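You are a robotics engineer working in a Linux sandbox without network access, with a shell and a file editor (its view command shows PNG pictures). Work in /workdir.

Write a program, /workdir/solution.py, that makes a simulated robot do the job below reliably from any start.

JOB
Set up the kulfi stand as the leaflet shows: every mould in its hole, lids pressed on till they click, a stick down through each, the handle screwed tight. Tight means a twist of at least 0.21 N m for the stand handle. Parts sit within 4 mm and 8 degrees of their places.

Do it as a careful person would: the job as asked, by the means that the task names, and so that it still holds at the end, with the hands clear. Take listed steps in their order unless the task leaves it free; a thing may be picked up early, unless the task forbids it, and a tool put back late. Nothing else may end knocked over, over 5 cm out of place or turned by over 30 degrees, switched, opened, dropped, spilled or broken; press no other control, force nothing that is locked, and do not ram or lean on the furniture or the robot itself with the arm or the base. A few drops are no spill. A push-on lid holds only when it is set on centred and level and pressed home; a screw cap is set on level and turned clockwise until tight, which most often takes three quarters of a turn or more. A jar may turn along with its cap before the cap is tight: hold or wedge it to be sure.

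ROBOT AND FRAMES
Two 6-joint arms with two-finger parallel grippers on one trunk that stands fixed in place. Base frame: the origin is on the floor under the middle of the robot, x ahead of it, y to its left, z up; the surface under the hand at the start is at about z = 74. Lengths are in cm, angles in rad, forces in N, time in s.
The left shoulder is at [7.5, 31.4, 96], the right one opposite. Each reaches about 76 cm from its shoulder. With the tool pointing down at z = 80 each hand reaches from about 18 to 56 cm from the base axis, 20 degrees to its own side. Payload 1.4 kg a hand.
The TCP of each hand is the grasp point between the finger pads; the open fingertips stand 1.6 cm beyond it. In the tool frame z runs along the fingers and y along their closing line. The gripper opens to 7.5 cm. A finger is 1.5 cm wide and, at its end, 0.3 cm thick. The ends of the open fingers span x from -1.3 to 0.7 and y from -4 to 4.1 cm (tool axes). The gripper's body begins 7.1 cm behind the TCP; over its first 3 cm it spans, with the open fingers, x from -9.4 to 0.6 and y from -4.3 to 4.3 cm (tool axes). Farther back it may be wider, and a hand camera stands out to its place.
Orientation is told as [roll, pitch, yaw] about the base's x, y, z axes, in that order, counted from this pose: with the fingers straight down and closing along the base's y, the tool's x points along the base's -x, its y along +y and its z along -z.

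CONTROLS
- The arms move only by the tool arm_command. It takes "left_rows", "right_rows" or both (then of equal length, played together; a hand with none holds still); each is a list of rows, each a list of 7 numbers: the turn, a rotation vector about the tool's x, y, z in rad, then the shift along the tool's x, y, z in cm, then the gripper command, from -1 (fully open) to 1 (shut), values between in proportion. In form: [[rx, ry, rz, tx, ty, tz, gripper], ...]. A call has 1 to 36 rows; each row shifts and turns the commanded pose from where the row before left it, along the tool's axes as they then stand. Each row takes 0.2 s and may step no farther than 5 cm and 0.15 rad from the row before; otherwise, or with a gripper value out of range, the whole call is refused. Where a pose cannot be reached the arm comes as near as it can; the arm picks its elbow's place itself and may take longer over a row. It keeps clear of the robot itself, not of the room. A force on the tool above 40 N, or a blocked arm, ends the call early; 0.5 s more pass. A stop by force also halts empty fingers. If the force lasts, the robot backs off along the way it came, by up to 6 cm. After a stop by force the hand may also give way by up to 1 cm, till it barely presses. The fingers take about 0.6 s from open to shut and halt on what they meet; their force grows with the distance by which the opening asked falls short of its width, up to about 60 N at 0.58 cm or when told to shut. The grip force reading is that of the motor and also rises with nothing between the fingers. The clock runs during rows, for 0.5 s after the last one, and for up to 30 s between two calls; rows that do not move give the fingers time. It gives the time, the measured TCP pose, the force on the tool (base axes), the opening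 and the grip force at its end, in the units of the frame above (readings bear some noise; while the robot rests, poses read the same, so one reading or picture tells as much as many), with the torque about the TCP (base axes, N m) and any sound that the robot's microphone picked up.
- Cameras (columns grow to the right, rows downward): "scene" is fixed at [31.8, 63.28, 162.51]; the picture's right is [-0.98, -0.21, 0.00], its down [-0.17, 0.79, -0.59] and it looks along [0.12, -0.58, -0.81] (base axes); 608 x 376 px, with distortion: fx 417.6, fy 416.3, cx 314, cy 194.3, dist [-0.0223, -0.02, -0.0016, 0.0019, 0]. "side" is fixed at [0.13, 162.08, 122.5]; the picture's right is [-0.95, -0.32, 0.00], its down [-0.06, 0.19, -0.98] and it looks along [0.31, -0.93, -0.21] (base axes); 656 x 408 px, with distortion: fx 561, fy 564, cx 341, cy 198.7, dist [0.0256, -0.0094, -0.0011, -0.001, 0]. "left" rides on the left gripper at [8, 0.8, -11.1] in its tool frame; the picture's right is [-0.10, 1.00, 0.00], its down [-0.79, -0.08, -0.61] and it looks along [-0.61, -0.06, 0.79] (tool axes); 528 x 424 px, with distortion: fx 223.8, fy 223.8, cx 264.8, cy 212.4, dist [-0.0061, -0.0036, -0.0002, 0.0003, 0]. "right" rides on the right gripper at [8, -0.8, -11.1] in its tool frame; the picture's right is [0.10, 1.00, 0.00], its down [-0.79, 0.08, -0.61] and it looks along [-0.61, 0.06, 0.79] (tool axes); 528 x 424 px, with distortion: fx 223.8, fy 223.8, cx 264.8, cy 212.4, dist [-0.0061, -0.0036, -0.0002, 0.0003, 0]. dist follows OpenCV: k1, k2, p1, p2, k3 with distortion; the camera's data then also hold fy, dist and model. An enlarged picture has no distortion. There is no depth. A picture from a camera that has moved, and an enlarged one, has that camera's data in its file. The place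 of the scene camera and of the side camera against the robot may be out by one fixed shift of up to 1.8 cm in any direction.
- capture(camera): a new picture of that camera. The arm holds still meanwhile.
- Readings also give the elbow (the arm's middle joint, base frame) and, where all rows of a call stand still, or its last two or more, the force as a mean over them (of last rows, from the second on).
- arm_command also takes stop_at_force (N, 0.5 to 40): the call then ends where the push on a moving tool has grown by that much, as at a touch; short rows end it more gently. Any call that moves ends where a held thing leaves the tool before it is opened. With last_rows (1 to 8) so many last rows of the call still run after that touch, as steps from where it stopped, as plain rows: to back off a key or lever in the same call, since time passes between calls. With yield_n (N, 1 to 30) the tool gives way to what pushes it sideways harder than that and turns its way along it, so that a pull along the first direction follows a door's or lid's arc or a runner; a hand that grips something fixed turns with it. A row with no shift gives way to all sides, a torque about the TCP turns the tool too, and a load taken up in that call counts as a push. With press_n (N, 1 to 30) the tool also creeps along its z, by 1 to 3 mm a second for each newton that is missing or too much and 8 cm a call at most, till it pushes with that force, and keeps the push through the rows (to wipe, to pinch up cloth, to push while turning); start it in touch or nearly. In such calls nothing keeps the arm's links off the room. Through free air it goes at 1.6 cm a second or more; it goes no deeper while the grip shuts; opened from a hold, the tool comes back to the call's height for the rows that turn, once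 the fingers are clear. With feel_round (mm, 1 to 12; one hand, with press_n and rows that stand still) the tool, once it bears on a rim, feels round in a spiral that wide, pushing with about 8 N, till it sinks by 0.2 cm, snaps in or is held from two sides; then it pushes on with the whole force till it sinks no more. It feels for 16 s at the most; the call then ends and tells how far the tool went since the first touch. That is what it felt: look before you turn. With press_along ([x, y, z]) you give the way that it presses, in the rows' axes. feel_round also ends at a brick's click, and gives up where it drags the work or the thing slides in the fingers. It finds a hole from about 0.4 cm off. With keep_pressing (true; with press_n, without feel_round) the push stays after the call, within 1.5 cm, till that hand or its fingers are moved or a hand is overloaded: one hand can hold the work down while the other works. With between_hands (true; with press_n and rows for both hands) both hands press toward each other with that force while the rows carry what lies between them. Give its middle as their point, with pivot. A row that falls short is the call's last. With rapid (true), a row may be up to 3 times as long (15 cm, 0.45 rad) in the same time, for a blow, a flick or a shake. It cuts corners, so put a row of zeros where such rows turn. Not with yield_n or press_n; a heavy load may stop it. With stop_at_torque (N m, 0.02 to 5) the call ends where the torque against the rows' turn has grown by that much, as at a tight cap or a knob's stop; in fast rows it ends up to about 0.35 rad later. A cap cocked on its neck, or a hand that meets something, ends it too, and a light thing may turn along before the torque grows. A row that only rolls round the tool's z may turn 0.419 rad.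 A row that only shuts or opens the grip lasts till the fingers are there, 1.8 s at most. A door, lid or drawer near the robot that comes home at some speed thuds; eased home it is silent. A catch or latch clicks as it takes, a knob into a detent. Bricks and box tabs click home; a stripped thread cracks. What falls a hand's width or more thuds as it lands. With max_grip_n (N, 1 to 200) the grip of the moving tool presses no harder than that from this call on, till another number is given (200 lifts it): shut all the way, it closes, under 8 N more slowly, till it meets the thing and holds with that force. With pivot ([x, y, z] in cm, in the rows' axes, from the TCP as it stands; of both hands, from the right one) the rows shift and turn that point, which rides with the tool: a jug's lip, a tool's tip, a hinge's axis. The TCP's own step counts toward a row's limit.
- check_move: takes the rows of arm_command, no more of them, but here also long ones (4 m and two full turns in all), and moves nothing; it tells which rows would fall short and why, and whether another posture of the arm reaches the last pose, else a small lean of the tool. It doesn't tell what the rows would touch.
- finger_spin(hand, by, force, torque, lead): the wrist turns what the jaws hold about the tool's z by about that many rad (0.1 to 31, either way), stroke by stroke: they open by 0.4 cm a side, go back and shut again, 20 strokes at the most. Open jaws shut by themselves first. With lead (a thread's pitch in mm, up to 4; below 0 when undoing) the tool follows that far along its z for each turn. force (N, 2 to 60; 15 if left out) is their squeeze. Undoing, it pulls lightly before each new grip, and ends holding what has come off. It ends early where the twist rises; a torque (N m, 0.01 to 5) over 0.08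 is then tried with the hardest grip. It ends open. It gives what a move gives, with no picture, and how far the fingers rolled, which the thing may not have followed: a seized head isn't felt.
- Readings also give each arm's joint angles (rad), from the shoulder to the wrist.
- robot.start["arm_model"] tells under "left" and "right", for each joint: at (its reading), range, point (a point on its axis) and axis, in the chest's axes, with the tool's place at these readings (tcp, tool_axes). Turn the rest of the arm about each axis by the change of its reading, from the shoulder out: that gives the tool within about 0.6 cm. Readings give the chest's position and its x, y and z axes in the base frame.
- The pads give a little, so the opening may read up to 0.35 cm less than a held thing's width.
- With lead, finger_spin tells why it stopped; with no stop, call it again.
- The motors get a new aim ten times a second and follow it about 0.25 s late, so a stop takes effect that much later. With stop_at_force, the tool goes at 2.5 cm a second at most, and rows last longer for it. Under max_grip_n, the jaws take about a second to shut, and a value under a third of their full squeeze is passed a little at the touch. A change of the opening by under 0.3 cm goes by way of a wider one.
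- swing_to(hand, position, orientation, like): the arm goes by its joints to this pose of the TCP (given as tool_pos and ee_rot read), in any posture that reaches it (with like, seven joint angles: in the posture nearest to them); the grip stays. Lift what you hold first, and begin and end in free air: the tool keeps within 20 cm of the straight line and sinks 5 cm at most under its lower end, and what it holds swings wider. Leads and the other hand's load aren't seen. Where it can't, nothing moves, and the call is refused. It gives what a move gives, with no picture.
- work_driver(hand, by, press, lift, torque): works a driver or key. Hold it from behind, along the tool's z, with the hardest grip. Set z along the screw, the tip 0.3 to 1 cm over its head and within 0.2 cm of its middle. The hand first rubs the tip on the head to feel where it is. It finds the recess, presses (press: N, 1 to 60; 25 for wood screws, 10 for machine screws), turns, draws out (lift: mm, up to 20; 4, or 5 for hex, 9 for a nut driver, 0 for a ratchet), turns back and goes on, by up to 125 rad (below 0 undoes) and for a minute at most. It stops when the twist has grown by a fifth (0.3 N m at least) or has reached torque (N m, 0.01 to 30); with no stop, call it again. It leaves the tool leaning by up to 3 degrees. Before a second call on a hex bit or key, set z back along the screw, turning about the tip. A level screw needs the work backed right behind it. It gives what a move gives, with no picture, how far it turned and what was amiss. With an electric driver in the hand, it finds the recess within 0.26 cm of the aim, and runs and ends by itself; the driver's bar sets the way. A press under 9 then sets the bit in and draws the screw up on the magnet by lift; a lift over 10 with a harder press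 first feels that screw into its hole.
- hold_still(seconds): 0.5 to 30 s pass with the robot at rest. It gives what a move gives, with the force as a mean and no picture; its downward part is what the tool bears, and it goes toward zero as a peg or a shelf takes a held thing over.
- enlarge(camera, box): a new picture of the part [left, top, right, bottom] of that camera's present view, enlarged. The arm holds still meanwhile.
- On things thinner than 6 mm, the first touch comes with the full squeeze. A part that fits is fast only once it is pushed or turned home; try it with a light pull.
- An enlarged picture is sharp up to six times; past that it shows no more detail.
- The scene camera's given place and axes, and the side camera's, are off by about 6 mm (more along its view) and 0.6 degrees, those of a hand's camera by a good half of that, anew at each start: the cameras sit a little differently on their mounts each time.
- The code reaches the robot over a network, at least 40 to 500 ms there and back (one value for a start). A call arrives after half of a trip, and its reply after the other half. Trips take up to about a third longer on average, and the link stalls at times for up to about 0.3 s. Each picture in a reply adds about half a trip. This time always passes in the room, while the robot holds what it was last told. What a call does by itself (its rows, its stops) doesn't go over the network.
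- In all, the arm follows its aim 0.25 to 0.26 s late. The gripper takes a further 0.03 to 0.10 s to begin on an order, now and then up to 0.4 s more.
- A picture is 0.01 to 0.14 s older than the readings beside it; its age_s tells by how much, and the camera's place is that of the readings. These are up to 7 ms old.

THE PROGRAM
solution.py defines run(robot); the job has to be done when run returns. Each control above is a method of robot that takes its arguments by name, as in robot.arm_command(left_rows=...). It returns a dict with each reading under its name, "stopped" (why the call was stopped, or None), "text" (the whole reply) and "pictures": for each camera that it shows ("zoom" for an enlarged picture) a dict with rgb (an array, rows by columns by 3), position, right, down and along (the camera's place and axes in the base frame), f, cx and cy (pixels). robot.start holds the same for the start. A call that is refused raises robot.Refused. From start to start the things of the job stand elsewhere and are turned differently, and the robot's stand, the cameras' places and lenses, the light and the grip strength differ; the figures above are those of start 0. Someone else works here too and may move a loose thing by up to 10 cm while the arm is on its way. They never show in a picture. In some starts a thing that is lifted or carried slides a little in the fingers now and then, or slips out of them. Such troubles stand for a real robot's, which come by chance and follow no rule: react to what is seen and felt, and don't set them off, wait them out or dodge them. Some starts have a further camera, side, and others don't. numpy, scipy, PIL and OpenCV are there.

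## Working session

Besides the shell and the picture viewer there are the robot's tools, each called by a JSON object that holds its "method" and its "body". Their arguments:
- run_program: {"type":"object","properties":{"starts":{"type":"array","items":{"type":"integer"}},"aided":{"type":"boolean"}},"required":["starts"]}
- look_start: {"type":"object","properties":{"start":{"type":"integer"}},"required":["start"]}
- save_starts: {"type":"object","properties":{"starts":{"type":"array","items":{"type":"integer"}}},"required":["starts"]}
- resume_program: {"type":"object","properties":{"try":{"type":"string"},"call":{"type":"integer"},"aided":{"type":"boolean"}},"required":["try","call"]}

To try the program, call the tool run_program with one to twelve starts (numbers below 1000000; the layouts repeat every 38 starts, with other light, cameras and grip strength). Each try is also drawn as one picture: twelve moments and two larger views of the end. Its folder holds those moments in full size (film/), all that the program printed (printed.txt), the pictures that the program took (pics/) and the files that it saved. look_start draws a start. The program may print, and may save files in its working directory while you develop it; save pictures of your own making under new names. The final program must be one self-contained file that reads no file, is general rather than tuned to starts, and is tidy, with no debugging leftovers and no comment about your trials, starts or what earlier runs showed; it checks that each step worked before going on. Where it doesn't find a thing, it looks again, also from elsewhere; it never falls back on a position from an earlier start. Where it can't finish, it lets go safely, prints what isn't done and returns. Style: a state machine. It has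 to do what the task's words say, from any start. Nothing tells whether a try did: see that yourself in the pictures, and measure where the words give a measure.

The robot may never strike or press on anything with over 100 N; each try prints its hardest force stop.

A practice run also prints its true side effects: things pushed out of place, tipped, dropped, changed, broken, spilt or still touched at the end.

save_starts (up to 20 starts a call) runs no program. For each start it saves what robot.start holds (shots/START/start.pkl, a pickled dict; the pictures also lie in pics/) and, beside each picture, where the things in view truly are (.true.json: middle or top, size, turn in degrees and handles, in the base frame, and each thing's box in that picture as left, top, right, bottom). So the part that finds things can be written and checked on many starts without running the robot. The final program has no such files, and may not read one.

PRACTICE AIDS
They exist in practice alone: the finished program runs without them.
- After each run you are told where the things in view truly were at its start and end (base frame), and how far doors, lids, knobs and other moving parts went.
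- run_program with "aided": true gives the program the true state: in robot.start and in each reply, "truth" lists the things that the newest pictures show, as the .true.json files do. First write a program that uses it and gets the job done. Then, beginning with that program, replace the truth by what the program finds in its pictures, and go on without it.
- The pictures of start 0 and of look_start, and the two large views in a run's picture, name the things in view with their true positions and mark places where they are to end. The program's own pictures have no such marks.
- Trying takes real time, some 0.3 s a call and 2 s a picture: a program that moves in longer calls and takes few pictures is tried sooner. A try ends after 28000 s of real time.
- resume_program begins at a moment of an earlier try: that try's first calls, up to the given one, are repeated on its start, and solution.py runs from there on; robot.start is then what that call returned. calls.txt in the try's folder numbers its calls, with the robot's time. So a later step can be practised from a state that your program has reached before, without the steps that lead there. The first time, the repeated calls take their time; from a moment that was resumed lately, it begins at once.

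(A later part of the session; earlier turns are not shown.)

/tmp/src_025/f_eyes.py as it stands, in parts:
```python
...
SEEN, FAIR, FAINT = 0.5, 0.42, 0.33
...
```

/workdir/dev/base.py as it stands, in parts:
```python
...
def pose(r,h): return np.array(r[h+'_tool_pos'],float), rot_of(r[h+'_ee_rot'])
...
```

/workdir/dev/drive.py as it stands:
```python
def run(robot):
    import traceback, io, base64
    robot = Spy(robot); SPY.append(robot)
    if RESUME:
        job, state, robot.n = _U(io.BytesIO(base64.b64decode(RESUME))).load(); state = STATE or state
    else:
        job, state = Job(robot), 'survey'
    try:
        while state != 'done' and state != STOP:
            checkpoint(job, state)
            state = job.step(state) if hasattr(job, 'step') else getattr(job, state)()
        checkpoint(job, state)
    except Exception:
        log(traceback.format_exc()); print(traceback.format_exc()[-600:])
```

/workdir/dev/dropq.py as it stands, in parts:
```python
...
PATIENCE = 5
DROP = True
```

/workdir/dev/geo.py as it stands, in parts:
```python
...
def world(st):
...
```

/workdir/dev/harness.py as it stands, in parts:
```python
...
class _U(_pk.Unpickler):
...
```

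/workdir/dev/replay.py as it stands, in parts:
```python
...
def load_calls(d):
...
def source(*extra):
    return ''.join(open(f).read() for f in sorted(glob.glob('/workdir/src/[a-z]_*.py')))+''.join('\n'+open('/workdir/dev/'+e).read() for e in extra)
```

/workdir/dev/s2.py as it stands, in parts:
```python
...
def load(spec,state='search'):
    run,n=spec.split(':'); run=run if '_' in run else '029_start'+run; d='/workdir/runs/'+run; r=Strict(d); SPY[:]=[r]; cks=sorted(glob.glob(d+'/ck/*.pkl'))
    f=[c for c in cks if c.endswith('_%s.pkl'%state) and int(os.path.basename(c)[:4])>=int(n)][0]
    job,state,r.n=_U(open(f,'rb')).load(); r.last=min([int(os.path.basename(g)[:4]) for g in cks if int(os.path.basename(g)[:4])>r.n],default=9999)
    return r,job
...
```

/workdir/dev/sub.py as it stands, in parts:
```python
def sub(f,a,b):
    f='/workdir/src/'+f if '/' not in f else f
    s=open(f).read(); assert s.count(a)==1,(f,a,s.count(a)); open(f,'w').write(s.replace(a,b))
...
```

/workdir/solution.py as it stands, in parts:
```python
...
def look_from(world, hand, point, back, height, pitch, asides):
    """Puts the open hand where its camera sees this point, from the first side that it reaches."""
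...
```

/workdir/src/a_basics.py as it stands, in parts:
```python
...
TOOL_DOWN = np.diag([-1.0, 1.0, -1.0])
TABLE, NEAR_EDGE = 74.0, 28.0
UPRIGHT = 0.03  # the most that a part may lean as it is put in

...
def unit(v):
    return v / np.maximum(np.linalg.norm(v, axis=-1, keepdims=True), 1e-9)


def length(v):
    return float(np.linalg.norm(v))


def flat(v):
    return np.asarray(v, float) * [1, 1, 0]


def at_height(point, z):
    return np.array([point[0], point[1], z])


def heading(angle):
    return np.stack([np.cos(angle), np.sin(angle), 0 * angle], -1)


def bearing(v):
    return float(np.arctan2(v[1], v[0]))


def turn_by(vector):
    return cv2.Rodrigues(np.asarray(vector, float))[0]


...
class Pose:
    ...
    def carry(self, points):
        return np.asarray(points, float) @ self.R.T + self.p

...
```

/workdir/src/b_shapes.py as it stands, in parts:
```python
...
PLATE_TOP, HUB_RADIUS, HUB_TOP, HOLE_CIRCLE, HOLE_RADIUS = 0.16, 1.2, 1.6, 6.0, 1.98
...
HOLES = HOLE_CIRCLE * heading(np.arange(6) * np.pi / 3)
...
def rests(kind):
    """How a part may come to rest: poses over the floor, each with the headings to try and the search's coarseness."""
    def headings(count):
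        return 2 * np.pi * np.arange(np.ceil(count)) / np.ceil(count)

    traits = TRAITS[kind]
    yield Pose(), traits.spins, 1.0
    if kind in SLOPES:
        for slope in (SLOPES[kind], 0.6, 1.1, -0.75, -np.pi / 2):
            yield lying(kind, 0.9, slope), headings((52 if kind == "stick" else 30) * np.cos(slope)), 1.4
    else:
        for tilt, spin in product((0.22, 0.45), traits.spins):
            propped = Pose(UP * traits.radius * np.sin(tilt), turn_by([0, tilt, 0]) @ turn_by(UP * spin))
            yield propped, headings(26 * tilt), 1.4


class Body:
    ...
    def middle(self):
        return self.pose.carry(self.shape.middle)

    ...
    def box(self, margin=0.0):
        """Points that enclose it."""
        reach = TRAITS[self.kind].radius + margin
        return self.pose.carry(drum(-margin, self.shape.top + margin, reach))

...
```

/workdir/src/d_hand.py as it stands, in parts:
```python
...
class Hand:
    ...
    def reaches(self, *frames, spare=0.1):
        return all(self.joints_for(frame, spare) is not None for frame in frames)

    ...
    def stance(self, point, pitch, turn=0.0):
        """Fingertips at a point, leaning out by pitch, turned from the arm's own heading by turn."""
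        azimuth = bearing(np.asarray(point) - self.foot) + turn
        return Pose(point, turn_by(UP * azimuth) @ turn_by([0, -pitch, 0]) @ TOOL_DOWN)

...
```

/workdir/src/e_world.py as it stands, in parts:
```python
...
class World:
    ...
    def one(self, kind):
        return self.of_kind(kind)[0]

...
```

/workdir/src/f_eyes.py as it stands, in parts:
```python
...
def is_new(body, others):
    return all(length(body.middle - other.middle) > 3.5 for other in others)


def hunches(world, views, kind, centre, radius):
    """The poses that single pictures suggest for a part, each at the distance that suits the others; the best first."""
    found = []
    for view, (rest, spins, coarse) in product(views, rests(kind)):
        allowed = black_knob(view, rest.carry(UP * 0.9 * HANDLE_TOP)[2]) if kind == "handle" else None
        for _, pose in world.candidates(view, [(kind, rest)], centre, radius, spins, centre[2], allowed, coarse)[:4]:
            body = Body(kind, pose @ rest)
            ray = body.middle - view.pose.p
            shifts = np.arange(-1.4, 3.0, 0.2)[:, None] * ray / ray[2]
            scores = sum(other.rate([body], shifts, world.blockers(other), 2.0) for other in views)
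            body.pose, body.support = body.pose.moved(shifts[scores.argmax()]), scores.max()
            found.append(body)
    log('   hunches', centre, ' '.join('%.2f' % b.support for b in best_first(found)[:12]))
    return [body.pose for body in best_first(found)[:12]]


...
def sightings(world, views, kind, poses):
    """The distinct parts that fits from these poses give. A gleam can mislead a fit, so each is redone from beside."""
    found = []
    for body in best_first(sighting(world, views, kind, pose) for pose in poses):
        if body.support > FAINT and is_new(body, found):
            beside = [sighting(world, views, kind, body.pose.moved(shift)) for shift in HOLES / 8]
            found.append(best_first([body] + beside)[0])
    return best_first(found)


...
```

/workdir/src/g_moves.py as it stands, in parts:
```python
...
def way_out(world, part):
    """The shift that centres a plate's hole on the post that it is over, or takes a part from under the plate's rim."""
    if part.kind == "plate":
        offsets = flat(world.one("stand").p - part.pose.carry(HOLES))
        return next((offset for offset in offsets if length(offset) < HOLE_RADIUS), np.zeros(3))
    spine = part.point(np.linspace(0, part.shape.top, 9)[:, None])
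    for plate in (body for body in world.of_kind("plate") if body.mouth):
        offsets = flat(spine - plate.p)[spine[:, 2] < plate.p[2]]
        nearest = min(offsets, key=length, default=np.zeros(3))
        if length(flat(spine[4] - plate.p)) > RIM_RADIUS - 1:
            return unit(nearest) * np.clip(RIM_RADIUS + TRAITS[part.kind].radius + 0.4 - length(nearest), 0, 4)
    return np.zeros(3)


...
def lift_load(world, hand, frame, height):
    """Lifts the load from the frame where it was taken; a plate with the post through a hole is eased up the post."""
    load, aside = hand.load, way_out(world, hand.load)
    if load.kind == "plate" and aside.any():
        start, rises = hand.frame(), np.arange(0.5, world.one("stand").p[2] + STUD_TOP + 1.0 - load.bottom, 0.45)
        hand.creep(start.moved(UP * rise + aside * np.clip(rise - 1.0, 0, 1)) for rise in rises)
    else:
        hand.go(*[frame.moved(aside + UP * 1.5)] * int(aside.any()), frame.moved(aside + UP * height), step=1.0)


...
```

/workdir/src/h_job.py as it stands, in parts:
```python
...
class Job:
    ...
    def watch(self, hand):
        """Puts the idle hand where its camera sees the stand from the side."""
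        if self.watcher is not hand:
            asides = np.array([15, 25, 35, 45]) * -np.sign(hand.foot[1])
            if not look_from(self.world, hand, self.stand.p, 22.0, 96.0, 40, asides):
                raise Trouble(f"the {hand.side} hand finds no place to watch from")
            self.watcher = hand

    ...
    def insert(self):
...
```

View /tmp/o.png

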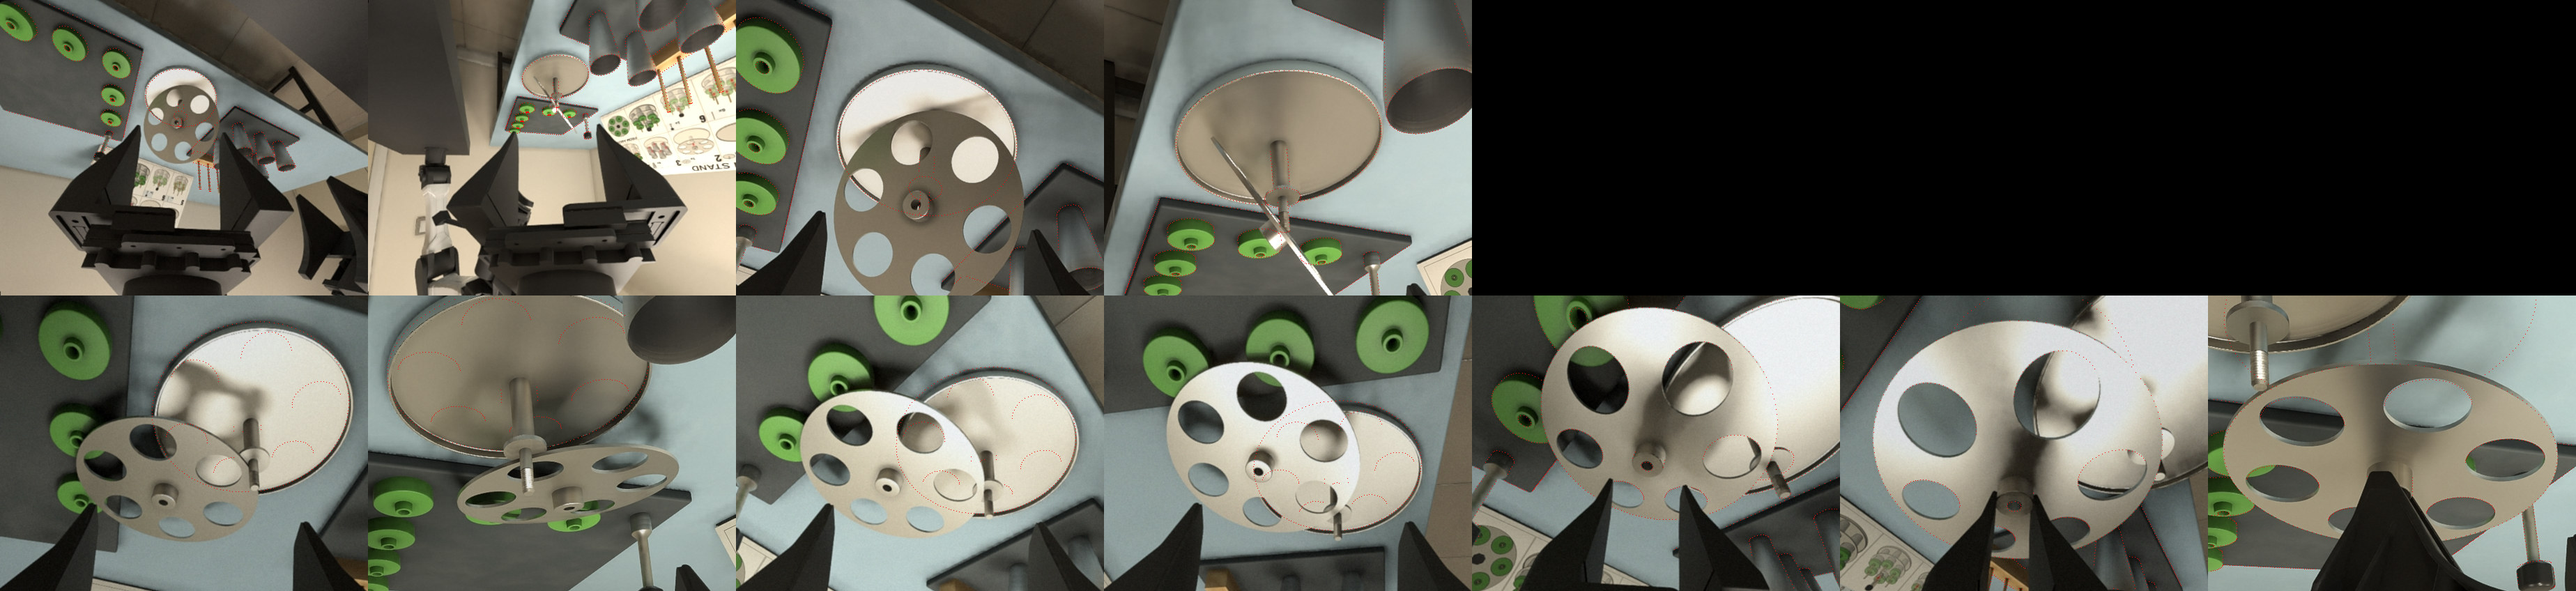

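```bash
cd /workdir; cat > /tmp/q.py <<'E'
import sys,os,glob; sys.path.insert(0,'/workdir/dev')
from replay import *
os.makedirs('/tmp/s1',exist_ok=True); os.chdir('/tmp/s1')
exec(source("harness.py"))
class Refused(Exception): pass
d='/workdir/runs/'+sys.argv[1]; SPY[:]=[None]; C=load_calls(d)
for n in map(int,sys.argv[2:]):
    name,k,r=C[n]; print('--',n,name,{a:b for a,b in k.items() if 'rows' not in a})
    for side in ('left','right'):
        if side+'_rows' in k:
            p=C[n-1][2]; P=Pose(p[side+'_tool_pos'],Rotation.from_euler('xyz',p[side+'_ee_rot']).as_matrix()@TOOL_DOWN); print('  from',P.p)
            for row in k[side+'_rows']:
                P=P@Pose(row[3:6],turn_by(row[:3])); print('    ',P.p,P.axis)
            print('  ended',r[side+'_tool_pos'],r[side+'_contact_force'],r['time'])
    print([l for l in r['text'].split('\n') if not l.startswith(('left_','right_','time','chest'))])
    print([(t['name'],t['centre'],t['tilt']) for t in r.get('truth',[]) if 'stand' in t['name'] or 'plate' in t['name']])
E
python /tmp/q.py 039_start34 65 66 67 68 69; ls runs/039_start34/film
```

```text
-- 65 arm_command {'max_grip_n': 40}
  from [42.91  0.53 80.81]
     [42.91  0.53 80.81] [ 0.22  0.22 -0.95]
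     [42.91  0.53 80.81] [ 0.22  0.22 -0.95]
  ended [42.98, 0.66, 80.68] [-1.9, -1.6, 2.7] 173.3
["right joints allow a turn about the tool's z of: [2.094, -2.094]"]
[('kulfi stand', [36.9, 5.9, 78.1], 0), ('holder plate', [43.4, -0.4, 78.7], 10)]
-- 66 arm_command {}
  from [42.98  0.66 80.68]
     [42.98  0.64 81.64] [ 0.22  0.23 -0.95]
     [42.98  0.62 82.6 ] [ 0.22  0.23 -0.95]
     [42.98  0.6  83.55] [ 0.22  0.23 -0.95]
  ended [42.7, 0.26, 81.95] [-3.4, -2.9, -2.8] 174.6
["right joints allow a turn about the tool's z of: [2.094, -2.094]"]
[('kulfi stand', [36.9, 5.9, 78.1], 0), ('holder plate', [42.9, -0.8, 79.7], 2)]
-- 67 arm_command {}
  from [42.7   0.26 81.95]
     [42.63  0.12 85.03] [ 0.2   0.22 -0.96]
     [41.68  1.41 85.52] [ 0.21  0.21 -0.95]
     [41.43  1.72 85.62] [ 0.22  0.2  -0.95]
     [40.4   2.97 85.87] [ 0.23  0.19 -0.95]
     [40.14  3.27 85.89] [ 0.24  0.19 -0.95]
     [39.87  3.58 85.92] [ 0.24  0.19 -0.95]
     [39.59  3.88 85.94] [ 0.25  0.19 -0.95]
     [39.32  4.17 85.97] [ 0.25  0.19 -0.95]
     [39.04  4.47 85.99] [ 0.26  0.19 -0.95]
     [38.75  4.76 86.02] [ 0.26  0.19 -0.95]
     [38.47  5.05 86.04] [ 0.26  0.18 -0.95]
     [38.18  5.34 86.06] [ 0.27  0.18 -0.95]
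     [37.88  5.62 86.09] [ 0.27  0.18 -0.94]
     [37.59  5.9  86.11] [ 0.28  0.18 -0.94]
     [37.29  6.18 86.14] [ 0.28  0.18 -0.94]
     [36.06  7.25 86.23] [ 0.3   0.18 -0.94]
     [36.06  7.25 86.23] [ 0.3   0.18 -0.94]
     [36.06  7.25 86.23] [ 0.3   0.18 -0.94]
  ended [36.53, 6.18, 85.89] [2.5, 0.4, -1.7] 178.9
["right joints allow a turn about the tool's z of: [2.094, -2.094]"]
[('kulfi stand', [30.4, 9.6, 78.1], 0), ('holder plate', [37.4, 4.5, 83.6], 11)]
-- 68 arm_command {}
  from [36.53  6.18 85.89]
     [36.34  6.78 86.34] [ 0.31  0.15 -0.94]
     [36.15  7.37 86.79] [ 0.3   0.18 -0.94]
     [36.15  7.37 86.79] [ 0.3   0.18 -0.94]
     [36.15  7.37 86.79] [ 0.3   0.18 -0.94]
  ended [35.84, 7.53, 86.53] [0.9, -0.3, -2.6] 180.3
["right joints allow a turn about the tool's z of: [2.094, -2.094]"]
[('kulfi stand', [29.0, 9.8, 78.1], 0), ('holder plate', [36.7, 5.9, 84.1], 9)]
-- 69 enlarge {'camera': 'right', 'box': [104, 0, 450, 278]}
['1.50 times; it has an f, cx and cy of its own']
[('kulfi stand', [29.0, 9.8, 78.1], 0), ('holder plate', [36.7, 5.9, 84.1], 9)]
00_0s.png
01_18s.png
02_39s.png
03_55s.png
04_68s.png
05_80s.png
06_101s.png
07_118s.png
08_132s.png
09_175s.png
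10_206s.png
11_218s.png
```

```bash
cd /workdir; export OMP_NUM_THREADS=1; python - <<'E'
import sys; sys.path.insert(0,'dev')
from sub import sub
sub('b_shapes.py','product((0.22, 0.45), traits.spins)','product((0.22, 0.45, 0.75), traits.spins)')
sub('a_basics.py','TABLE, NEAR_EDGE = 74.0, 28.0\n','TABLE, NEAR_EDGE, FAR_EDGE = 74.0, 28.0, 61.0\n')
sub('f_eyes.py','''def hunches(world,''','''def is_drawing(body):
    """The leaflet stands beyond the work area, and its drawings look like tilted parts."""
    return body.fallen and body.middle[0] > FAR_EDGE


def hunches(world,''')
sub('f_eyes.py','if body.support > FAINT and is_new(body, found):','if body.support > FAINT and is_new(body, found) and not is_drawing(body):')
sub('g_moves.py','''    """The shift that centres a plate's hole on the post that it is over, or takes a part from under the plate's rim."""
    if part.kind == "plate":
        offsets = flat(world.one("stand").p - part.pose.carry(HOLES))
        return next((offset for offset in offsets if length(offset) < HOLE_RADIUS), np.zeros(3))
''','''    """The shift that frees a plate's hole or rim from the stand's post, or takes a part from under the plate's rim."""
    if part.kind == "plate":
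        post = world.one("stand").p
        away, gap = flat(part.p - post), np.linalg.norm(flat(part.box() - post), axis=1).min()
        from_rim = unit(away) * max(2.6 - gap, 0.0) * (length(away) > HOLE_CIRCLE)
        return next((offset for offset in flat(post - part.pose.carry(HOLES)) if length(offset) < HOLE_RADIUS), from_rim)
''')
sub('g_moves.py','a plate with the post through a hole is eased up the post.','a plate that is at the stand\'s post is eased up past it.')
E
cat > /tmp/w.py <<'E'
import sys,os,glob; sys.path.insert(0,'/workdir/dev')
from replay import *
os.makedirs('/tmp/s1',exist_ok=True); os.chdir('/tmp/s1')
exec(source("harness.py"))
class Refused(Exception): pass
SPY[:]=[None]
job,state,m=_U(open('/workdir/runs/039_start34/ck/0066_aim.pkl','rb')).load()
def ok(hand,point,back,height,pitch,asides):
    for aside in np.radians(asides)*-np.sign(hand.foot[1]):
        az=bearing(point-hand.foot)+aside; place=at_height(point-back*heading(az),height)
        if hand.reaches(hand.stance(place,np.radians(pitch),az-bearing(place-hand.foot))): return True
for hand in (job.left,job.right):
    print(hand.side,hand.foot)
    for x in range(26,52,3):
        print(x,' '.join('A' if ok(hand,np.array([x,y,74.]),22,96,40,[15,25,35,45]) else 'B' if ok(hand,np.array([x,y,74.]),22,96,40,[55,65]) else 'C' if ok(hand,np.array([x,y,74.]),17,97,25,[15,25,35,45,55]) else '.' for y in range(-4,18,2)))
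E
python /tmp/w.py; grep -n "SEARCH_PLACES\|look_from(" src/*.py
```

```text
left [ 5.99 30.   91.9 ]
26 A A A A A C C C C . .
29 A A A A A A A C C C C
32 A A A A A A A A A C C
35 A A A A A A A A A A A
38 A A A A A A A A A A A
41 A A A A A A A A A A A
44 A A A A A A A A A A A
47 A A A A A A A A A A A
50 A A A A A A A A A A A
right [  5.99 -30.    91.9 ]
26 A A A A A A A A A A A
29 A A A A A A A A A A A
32 A A A A A A A A A A A
35 A A A A A A A A A A A
38 A A A A A A A A A A A
41 A A A A A A A A A A A
44 A A A A A A A A A A A
47 A A A A A A A A A A A
50 A A A A A A A A A A A
src/g_moves.py:127:def look_from(world, hand, point, back, height, pitch, asides):
src/h_job.py:15:SEARCH_PLACES = grid([35.0, 52.0], [-30.0, -12.0, 6.0, 24.0, 42.0], [TABLE])
src/h_job.py:117:            if not look_from(self.world, hand, self.stand.p, 22.0, 96.0, 40, asides):
src/h_job.py:405:            if look_from(world, hand, self.stand.p, 20.0, 99.0, 25, [aside]):
src/h_job.py:417:            if look_from(world, hand, place, 14.0, 96.0, 18, aside * np.array([1.0, 0.7, 0.4])):
src/h_job.py:436:        for place in [at_height(lost.p, TABLE), *sorted(SEARCH_PLACES, key=lambda place: length(place - lost.p))]:
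```

```bash
cd /workdir; export OMP_NUM_THREADS=1; (timeout 550 python dev/s2.py 039_start19:64 > /tmp/s2a.txt 2>&1 &  timeout 550 python dev/s2.py 039_start27:39 > /tmp/s2b.txt 2>&1; wait); cat /tmp/s2a.txt /tmp/s2b.txt
```

```text
039_start19:64 plate choose 124s lost [([36.8, 6.1, 82.2], 61)]
      found plate 0.90 [37.74  6.03 82.27] [-0.6  -0.63  0.49] 
039_start27:39 plate choose 126s lost [([40.0, 3.9, 81.0], 46)]
      found plate 0.85 [40.21  3.67 81.08] [-0.47 -0.54  0.7 ] 
```

```bash
cd /workdir; python - <<'E'
import sys; sys.path.insert(0,'dev')
from sub import sub
sub('h_job.py','''            asides = np.array([15, 25, 35, 45]) * -np.sign(hand.foot[1])
            if not look_from(self.world, hand, self.stand.p, 22.0, 96.0, 40, asides):
''','''            asides = np.array([15, 25, 35, 45, 55]) * -np.sign(hand.foot[1])
            if not (look_from(self.world, hand, self.stand.p, 22.0, 96.0, 40, asides)
                    or look_from(self.world, hand, self.stand.p, 17.0, 97.0, 25, asides)):
''')
E
awk 'length>120' src/*.py | grep -v "log("; ls runs/039_start19/ck | tr '\n' ' '; python dev/build.py dropq.py resume=runs/039_start19/ck/0064_recover.pkl;  sed -i 's/^DROP = True/DROP = False/' solution.py; cp solution.py /tmp/rb.py
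python dev/build.py dropq.py resume=runs/039_start34/ck/0055_choose.pkl;  sed -i 's/^DROP = True/DROP = False/' solution.py
```

```text
        return next((offset for offset in flat(post - part.pose.carry(HOLES)) if length(offset) < HOLE_RADIUS), from_rim)
0000_survey.pkl 0018_choose.pkl 0018_pick.pkl 0024_set_down_stand.pkl 0030_choose.pkl 0030_pick.pkl 0038_aim.pkl 0040_recover.pkl 0043_search.pkl 0054_choose.pkl 0054_pick_fallen.pkl 0062_aim.pkl 0064_recover.pkl 0067_search.pkl 0133_choose.pkl 0133_recover.pkl 0136_search.pkl 0158_choose.pkl 0158_recover.pkl 0161_search.pkl 0183_choose.pkl 0183_recover.pkl 0186_search.pkl 0208_choose.pkl 0208_give_up.pkl 0211_clear_off.pkl 0215_done.pkl 0215_report.pkl 2102 lines
2102 lines
```

{"method": "resume_program", "body": {"try": "039_start34", "call": 55, "aided": true}}

```text
start 34: the program ran to its end; ended at 212 s after 63 calls; force stops 0; side effects: none; picture: runs/040_start34/film.png
truly, at the start (base frame, cm): kulfi stand middle [51.6, 6.9, 78.1], turned -86.0 degrees; holder plate middle [50.4, -26.3, 76.0], turned -74.0 degrees; kulfi mould middle [34.9, 39.4, 79.6], turned -87.0 degrees; kulfi mould middle [35.3, 31.2, 79.6], turned -87.0 degrees; kulfi mould middle [35.8, 23.0, 79.6], turned -87.0 degrees; kulfi mould middle [43.4, 39.8, 79.6], turned -87.0 degrees; kulfi mould middle [43.8, 31.6, 79.6], turned -87.0 degrees; kulfi mould middle [44.2, 23.4, 79.6], turned -87.0 degrees; bamboo stick middle [52.6, 42.2, 81.7], turned -87.0 degrees; bamboo stick middle [53.2, 38.1, 81.7], turned -87.0 degrees; bamboo stick middle [53.2, 34.1, 81.7], turned -87.0 degrees; bamboo stick middle [53.4, 30.1, 81.7], turned -87.0 degrees; bamboo stick middle [53.4, 26.0, 81.7], turned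 -87.0 degrees; bamboo stick middle [53.6, 22.3, 81.7], turned -87.0 degrees; mould lid middle [32.4, -9.1, 76.2], turned -88.0 degrees; mould lid middle [32.6, -16.9, 76.2], turned -88.0 degrees
truly, at the end (base frame, cm): kulfi stand middle [36.9, 5.9, 78.1], turned -87.0 degrees; holder plate middle [49.6, -25.6, 76.0], turned -66.0 degrees; kulfi mould middle [34.9, 39.4, 79.6], turned -87.0 degrees; kulfi mould middle [35.3, 31.2, 79.6], turned -87.0 degrees; kulfi mould middle [35.8, 23.0, 79.6], turned -87.0 degrees; kulfi mould middle [43.4, 39.8, 79.6], turned -87.0 degrees; kulfi mould middle [43.8, 31.6, 79.6], turned -87.0 degrees; kulfi mould middle [44.2, 23.4, 79.6], turned -87.0 degrees; bamboo stick middle [52.6, 42.2, 81.7], turned -87.0 degrees; bamboo stick middle [53.2, 38.1, 81.7], turned -87.0 degrees; bamboo stick middle [53.2, 34.1, 81.7], turned -87.0 degrees; bamboo stick middle [53.4, 30.1, 81.7], turned -87.0 degrees; bamboo stick middle [53.4, 26.0, 81.7], turned -87.0 degrees; bamboo stick middle [53.6, 22.3, 81.7], turned -87.0 degrees; mould lid middle [32.4, -9.1, 76.2], turned -88.0 degrees; mould lid middle [32.6, -16.9, 76.2], turned -88.0 degrees
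aim: the plate is not where it should be
aim: the plate is not where it should be
aim: the plate is not where it should be
aim: the plate is not where it should be
aim: the plate is not where it should be
not done: the handle is not tight; still to be placed: 1 plate, 6 mould, 6 lid, 6 stick, 1 handle
```

```bash
cd /workdir; grep -E "choose|stance|creep|aim|TROUBLE|grip|seated| in " runs/040_start34/log.txt | cut -c1-170; cp /tmp/rb.py solution.py
```

```text
  55    0.0 == STATE choose
  55    0.0 choose plate [42.69 -0.61 77.99] right [14. 20. 26. 32.]
  55    0.0    stance 0.1 -0.71 [ 0.68  0.81  1.38  0.63  1.54 -0.02] 3.89
  65  143.6    grip plate 2.42 37.9
  66  144.3      creep [ 0.09  0.18 -0.32] [ -0.78  27.68 -10.04  -3.72  -1.29   0.94] [1.9 0.6 0.5]
  67  145.1      creep [ 0.21  0.09 -0.64] [-1.19 21.32 -7.25  1.15  0.56  0.52] [-2.7 -1.5 -0.5]
  68  146.0      creep [-0.27  0.39 -0.54] [ 0.33 12.83 -9.78 15.39  2.46  0.06] [ 0.8  1.7 -0.9]
  69  147.7      creep [-0.54 -0.46 -0.58] [ -3.15   8.91 -17.59  28.9    8.38  -8.44] [-3.2 -1.1 -2.2]
  70  148.7      creep [-0.24 -0.33 -0.49] [ -4.19   2.23 -20.29  18.44   4.46  -8.35] [ 1.3  0.6 -2.7]
  71  149.8      creep [-0.2  -0.15 -0.36] [ -4.39  -7.39 -15.45   7.83   0.5   -5.71] [ 8.   5.5 -4.2]
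  72  150.8      creep [-0.08 -0.14 -0.16] [ -5.52 -12.08 -16.3    5.03  -1.95  -4.08] [ 1.6  1.3 -2.9]
  73  151.5      creep [ 0.04 -0.06 -0.08] [ -5.64 -12.44 -19.61   5.64  -4.76  -4.69] [-7.5 -5.5 -2.9]
  74  152.3      creep [-0.14  0.04 -0.16] [ -5.02 -11.49 -23.48   9.92  -5.76  -4.69] [-5.2 -5.1 -4.3]
  75  153.0      creep [ 0.02 -0.11 -0.04] [ -7.15 -10.86 -28.66  13.88  -6.92  -4.79] [-0.9  0.6 -3.2]
  76  153.8      creep [ 0.1  -0.09  0.01] [ -6.42  -9.74 -31.61  15.79  -8.61  -4.66] [-6.  -3.8 -3.8]
  77  154.6      creep [0.07 0.11 0.21] [ -4.99 -11.   -29.06  13.83  -9.46  -3.84] [ 1.2  2.2 -3. ]
  78  155.3      creep [-0.09 -0.04 -0.13] [ -3.76 -12.33 -21.23   8.26  -4.42  -3.25] [-0.2  0.2 -3.7]
  79  156.1      creep [-0.05  0.11  0.08] [ -3.81 -13.97 -21.67   6.96  -3.54  -2.54] [ 7.8  4.3 -3.3]
  79  156.1 == STATE aim
  79  156.1    stance 0.1 -1.0 [0.94 0.79 1.37 0.66 1.71 0.02] 5.34
  82  157.9 TROUBLE aim the plate is not where it should be
  84  162.1 == STATE aim
  84  162.1    stance 0.1 -1.0 [0.94 0.79 1.37 0.66 1.71 0.02] 5.34
  87  163.8 TROUBLE aim the plate is not where it should be
  89  168.1 == STATE aim
  89  168.1    stance 0.1 -1.0 [0.94 0.79 1.37 0.66 1.72 0.02] 5.34
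  92  170.0 TROUBLE aim the plate is not where it should be
  94  174.7 == STATE aim
  94  174.7    stance 0.1 -1.0 [0.94 0.79 1.37 0.66 1.71 0.02] 5.34
  97  176.7 TROUBLE aim the plate is not where it should be
  99  181.2 == STATE aim
  99  181.2    stance 0.1 -1.0 [0.94 0.79 1.36 0.66 1.71 0.02] 5.34
 102  183.0 TROUBLE aim the plate is not where it should be
```

{"method": "resume_program", "body": {"try": "039_start19", "call": 64, "aided": true}}

```text
start 19: the program ran to its end; ended at 278 s after 42 calls; force stops 0; side effects: none; picture: runs/041_start19/film.png
truly, at the start (base frame, cm): kulfi stand middle [50.5, 7.7, 78.1], turned -87.0 degrees; holder plate middle [52.2, -25.2, 76.0], turned -74.0 degrees; kulfi mould middle [36.5, 40.2, 79.6], turned -90.0 degrees; kulfi mould middle [36.5, 32.0, 79.6], turned -90.0 degrees; kulfi mould middle [36.5, 23.8, 79.6], turned -90.0 degrees; kulfi mould middle [45.0, 40.2, 79.6], turned -90.0 degrees; kulfi mould middle [45.0, 32.0, 79.6], turned -90.0 degrees; kulfi mould middle [45.0, 23.8, 79.6], turned -90.0 degrees; bamboo stick middle [54.3, 42.2, 81.7], turned -90.0 degrees; bamboo stick middle [54.7, 38.0, 81.7], turned -90.0 degrees; bamboo stick middle [54.5, 34.0, 81.7], turned -90.0 degrees; bamboo stick middle [54.5, 30.0, 81.7], turned -90.0 degrees; bamboo stick middle [54.3, 26.0, 81.7], turned -90.0 degrees; bamboo stick middle [54.3, 22.2, 81.7], turned -90.0 degrees; mould lid middle [34.1, -8.2, 76.2], turned -88.0 degrees; mould lid middle [34.4, -16.0, 76.2], turned -88.0 degrees
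truly, at the end (base frame, cm): kulfi stand middle [37.5, 6.7, 78.1], turned -87.0 degrees; holder plate middle [37.5, 6.6, 80.0], turned 26.0 degrees; kulfi mould middle [36.5, 40.2, 79.6], turned -90.0 degrees; kulfi mould middle [36.5, 32.0, 79.6], turned -90.0 degrees; kulfi mould middle [36.5, 23.8, 79.6], turned -90.0 degrees; kulfi mould middle [45.0, 40.2, 79.6], turned -90.0 degrees; kulfi mould middle [45.0, 32.0, 79.6], turned -90.0 degrees; kulfi mould middle [45.0, 23.8, 79.6], turned -90.0 degrees; bamboo stick middle [54.3, 42.2, 81.7], turned -90.0 degrees; bamboo stick middle [54.7, 38.0, 81.7], turned -90.0 degrees; bamboo stick middle [54.5, 34.0, 81.7], turned -90.0 degrees; bamboo stick middle [54.5, 30.0, 81.7], turned -90.0 degrees; bamboo stick middle [54.3, 26.0, 81.7], turned -90.0 degrees; bamboo stick middle [54.3, 22.2, 81.7], turned -90.0 degrees; mould lid middle [34.1, -8.2, 76.2], turned -88.0 degrees; mould lid middle [34.4, -16.0, 76.2], turned -88.0 degrees
PLATE SEATED
```

```bash
cd /workdir; grep -E "found|choose|stance|creep|aim|TROUBLE|grip|seated| in |ASTRAY" runs/041_start19/log.txt | cut -c1-170
```

```text
  78  206.2 found plate 0.88 [37.82  6.12 82.17] [-0.61 -0.61  0.5 ] 
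  78  206.2 == STATE choose
  78  206.2 choose fallen plate [38.31  6.62 81.77] [-0.61 -0.61  0.5 ] left 0 1.0 [ 0. 45.  0.]
  84  250.9    grip plate 2.31 34.9
  85  252.5 == STATE aim
  86  255.6    stance 0.1 -1.0 [ 0.64  0.29  2.44 -0.36  1.6   0.02] 6.11
  87  260.5    ASTRAY [-0.92  0.46 -0.99  0.04  0.04 -0.  ]
  90  261.9    aim plate [-0.29  0.24  1.55] tilt 0.7 in hand [ 0.52 -0.02  0.88]
  94  264.0    aim plate [0.05 0.04 1.15] tilt 0.2 in hand [ 0.52 -0.02  0.87]
 101  272.4    in plate 1.2 [-0.02 -0.09 -1.33] [-0.5  0.5 -0.3]
 102  274.4    in plate 3.3 [ 0.06 -0.14 -2.91] [-1.7  1.5  2.1]
 106  277.4 seated plate [ 0.08 -0.07  0.06] miss 0.11 tilt 0.2 support 0.85
 106  277.4 == STATE choose
```

```bash
cd /workdir; ls; ls src dev; wc -l src/*; cat dev/build.py
```

```text
dev
pics
runs
shots
solution.py
src
start0
dev:
ba1.py
base.py
build.py
ck.py
core.py
cover.py
ctx.sh
drive.py
drop.py
dropp.py
dropq.py
e1.py
e2.py
e3.py
e4.py
e5.py
e6.py
e7.py
e8.py
errfit.py
fing.py
found.py
fric.py
fric2.py
fric3.py
fric4.py
geo.py
harness.py
last.sh
lint.py
mock.py
mont.py
o0.txt
o3.txt
play.py
poses0.pkl
poses3.pkl
poses9.pkl
replay.py
restate.py
s1.py
s2.py
showlog.py
sub.py
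t1.py
t2.py
t3.py
t4.py
tr.py
tt.py
vis.py
x0.py
x1.py
x2.py

src:
a_basics.py
b_shapes.py
c_view.py
d_hand.py
e_world.py
f_eyes.py
g_moves.py
h_job.py
  113 src/a_basics.py
  259 src/b_shapes.py
  136 src/c_view.py
  246 src/d_hand.py
  235 src/e_world.py
  193 src/f_eyes.py
  294 src/g_moves.py
  520 src/h_job.py
 1996 total
import sys,glob,base64,re
# usage: build.py [resume=ckfile] [stop=state] [final] extra.py ...
A=sys.argv[1:]; opt=dict(a.split('=') for a in A if '=' in a); extra=[a for a in A if a.endswith('.py')]
src=''.join(open(f).read() for f in sorted(glob.glob(opt.get('src','/workdir/src')+'/[a-z]_*.py')))
if 'final' in A:
    src=''.join(l for l in src.splitlines(True) if not re.match(r'\s*log\(',l) and '# DEV' not in l)
else:
    ck=base64.b64encode(open(opt['resume'],'rb').read()).decode() if 'resume' in opt else None
    src+='\n'+open('/workdir/dev/harness.py').read()+'\nRESUME=%r\nSTOP=%r\nSTATE=%r\n'%(ck,opt.get('stop'),opt.get('state'))+open('/workdir/dev/drive.py').read()
    for f in extra: src+='\n'+open('/workdir/dev/'+f).read()
open('/workdir/solution.py','w').write(src.rstrip()+'\n')
compile(src,'s','exec'); print(len(src.split('\n')),'lines')
```

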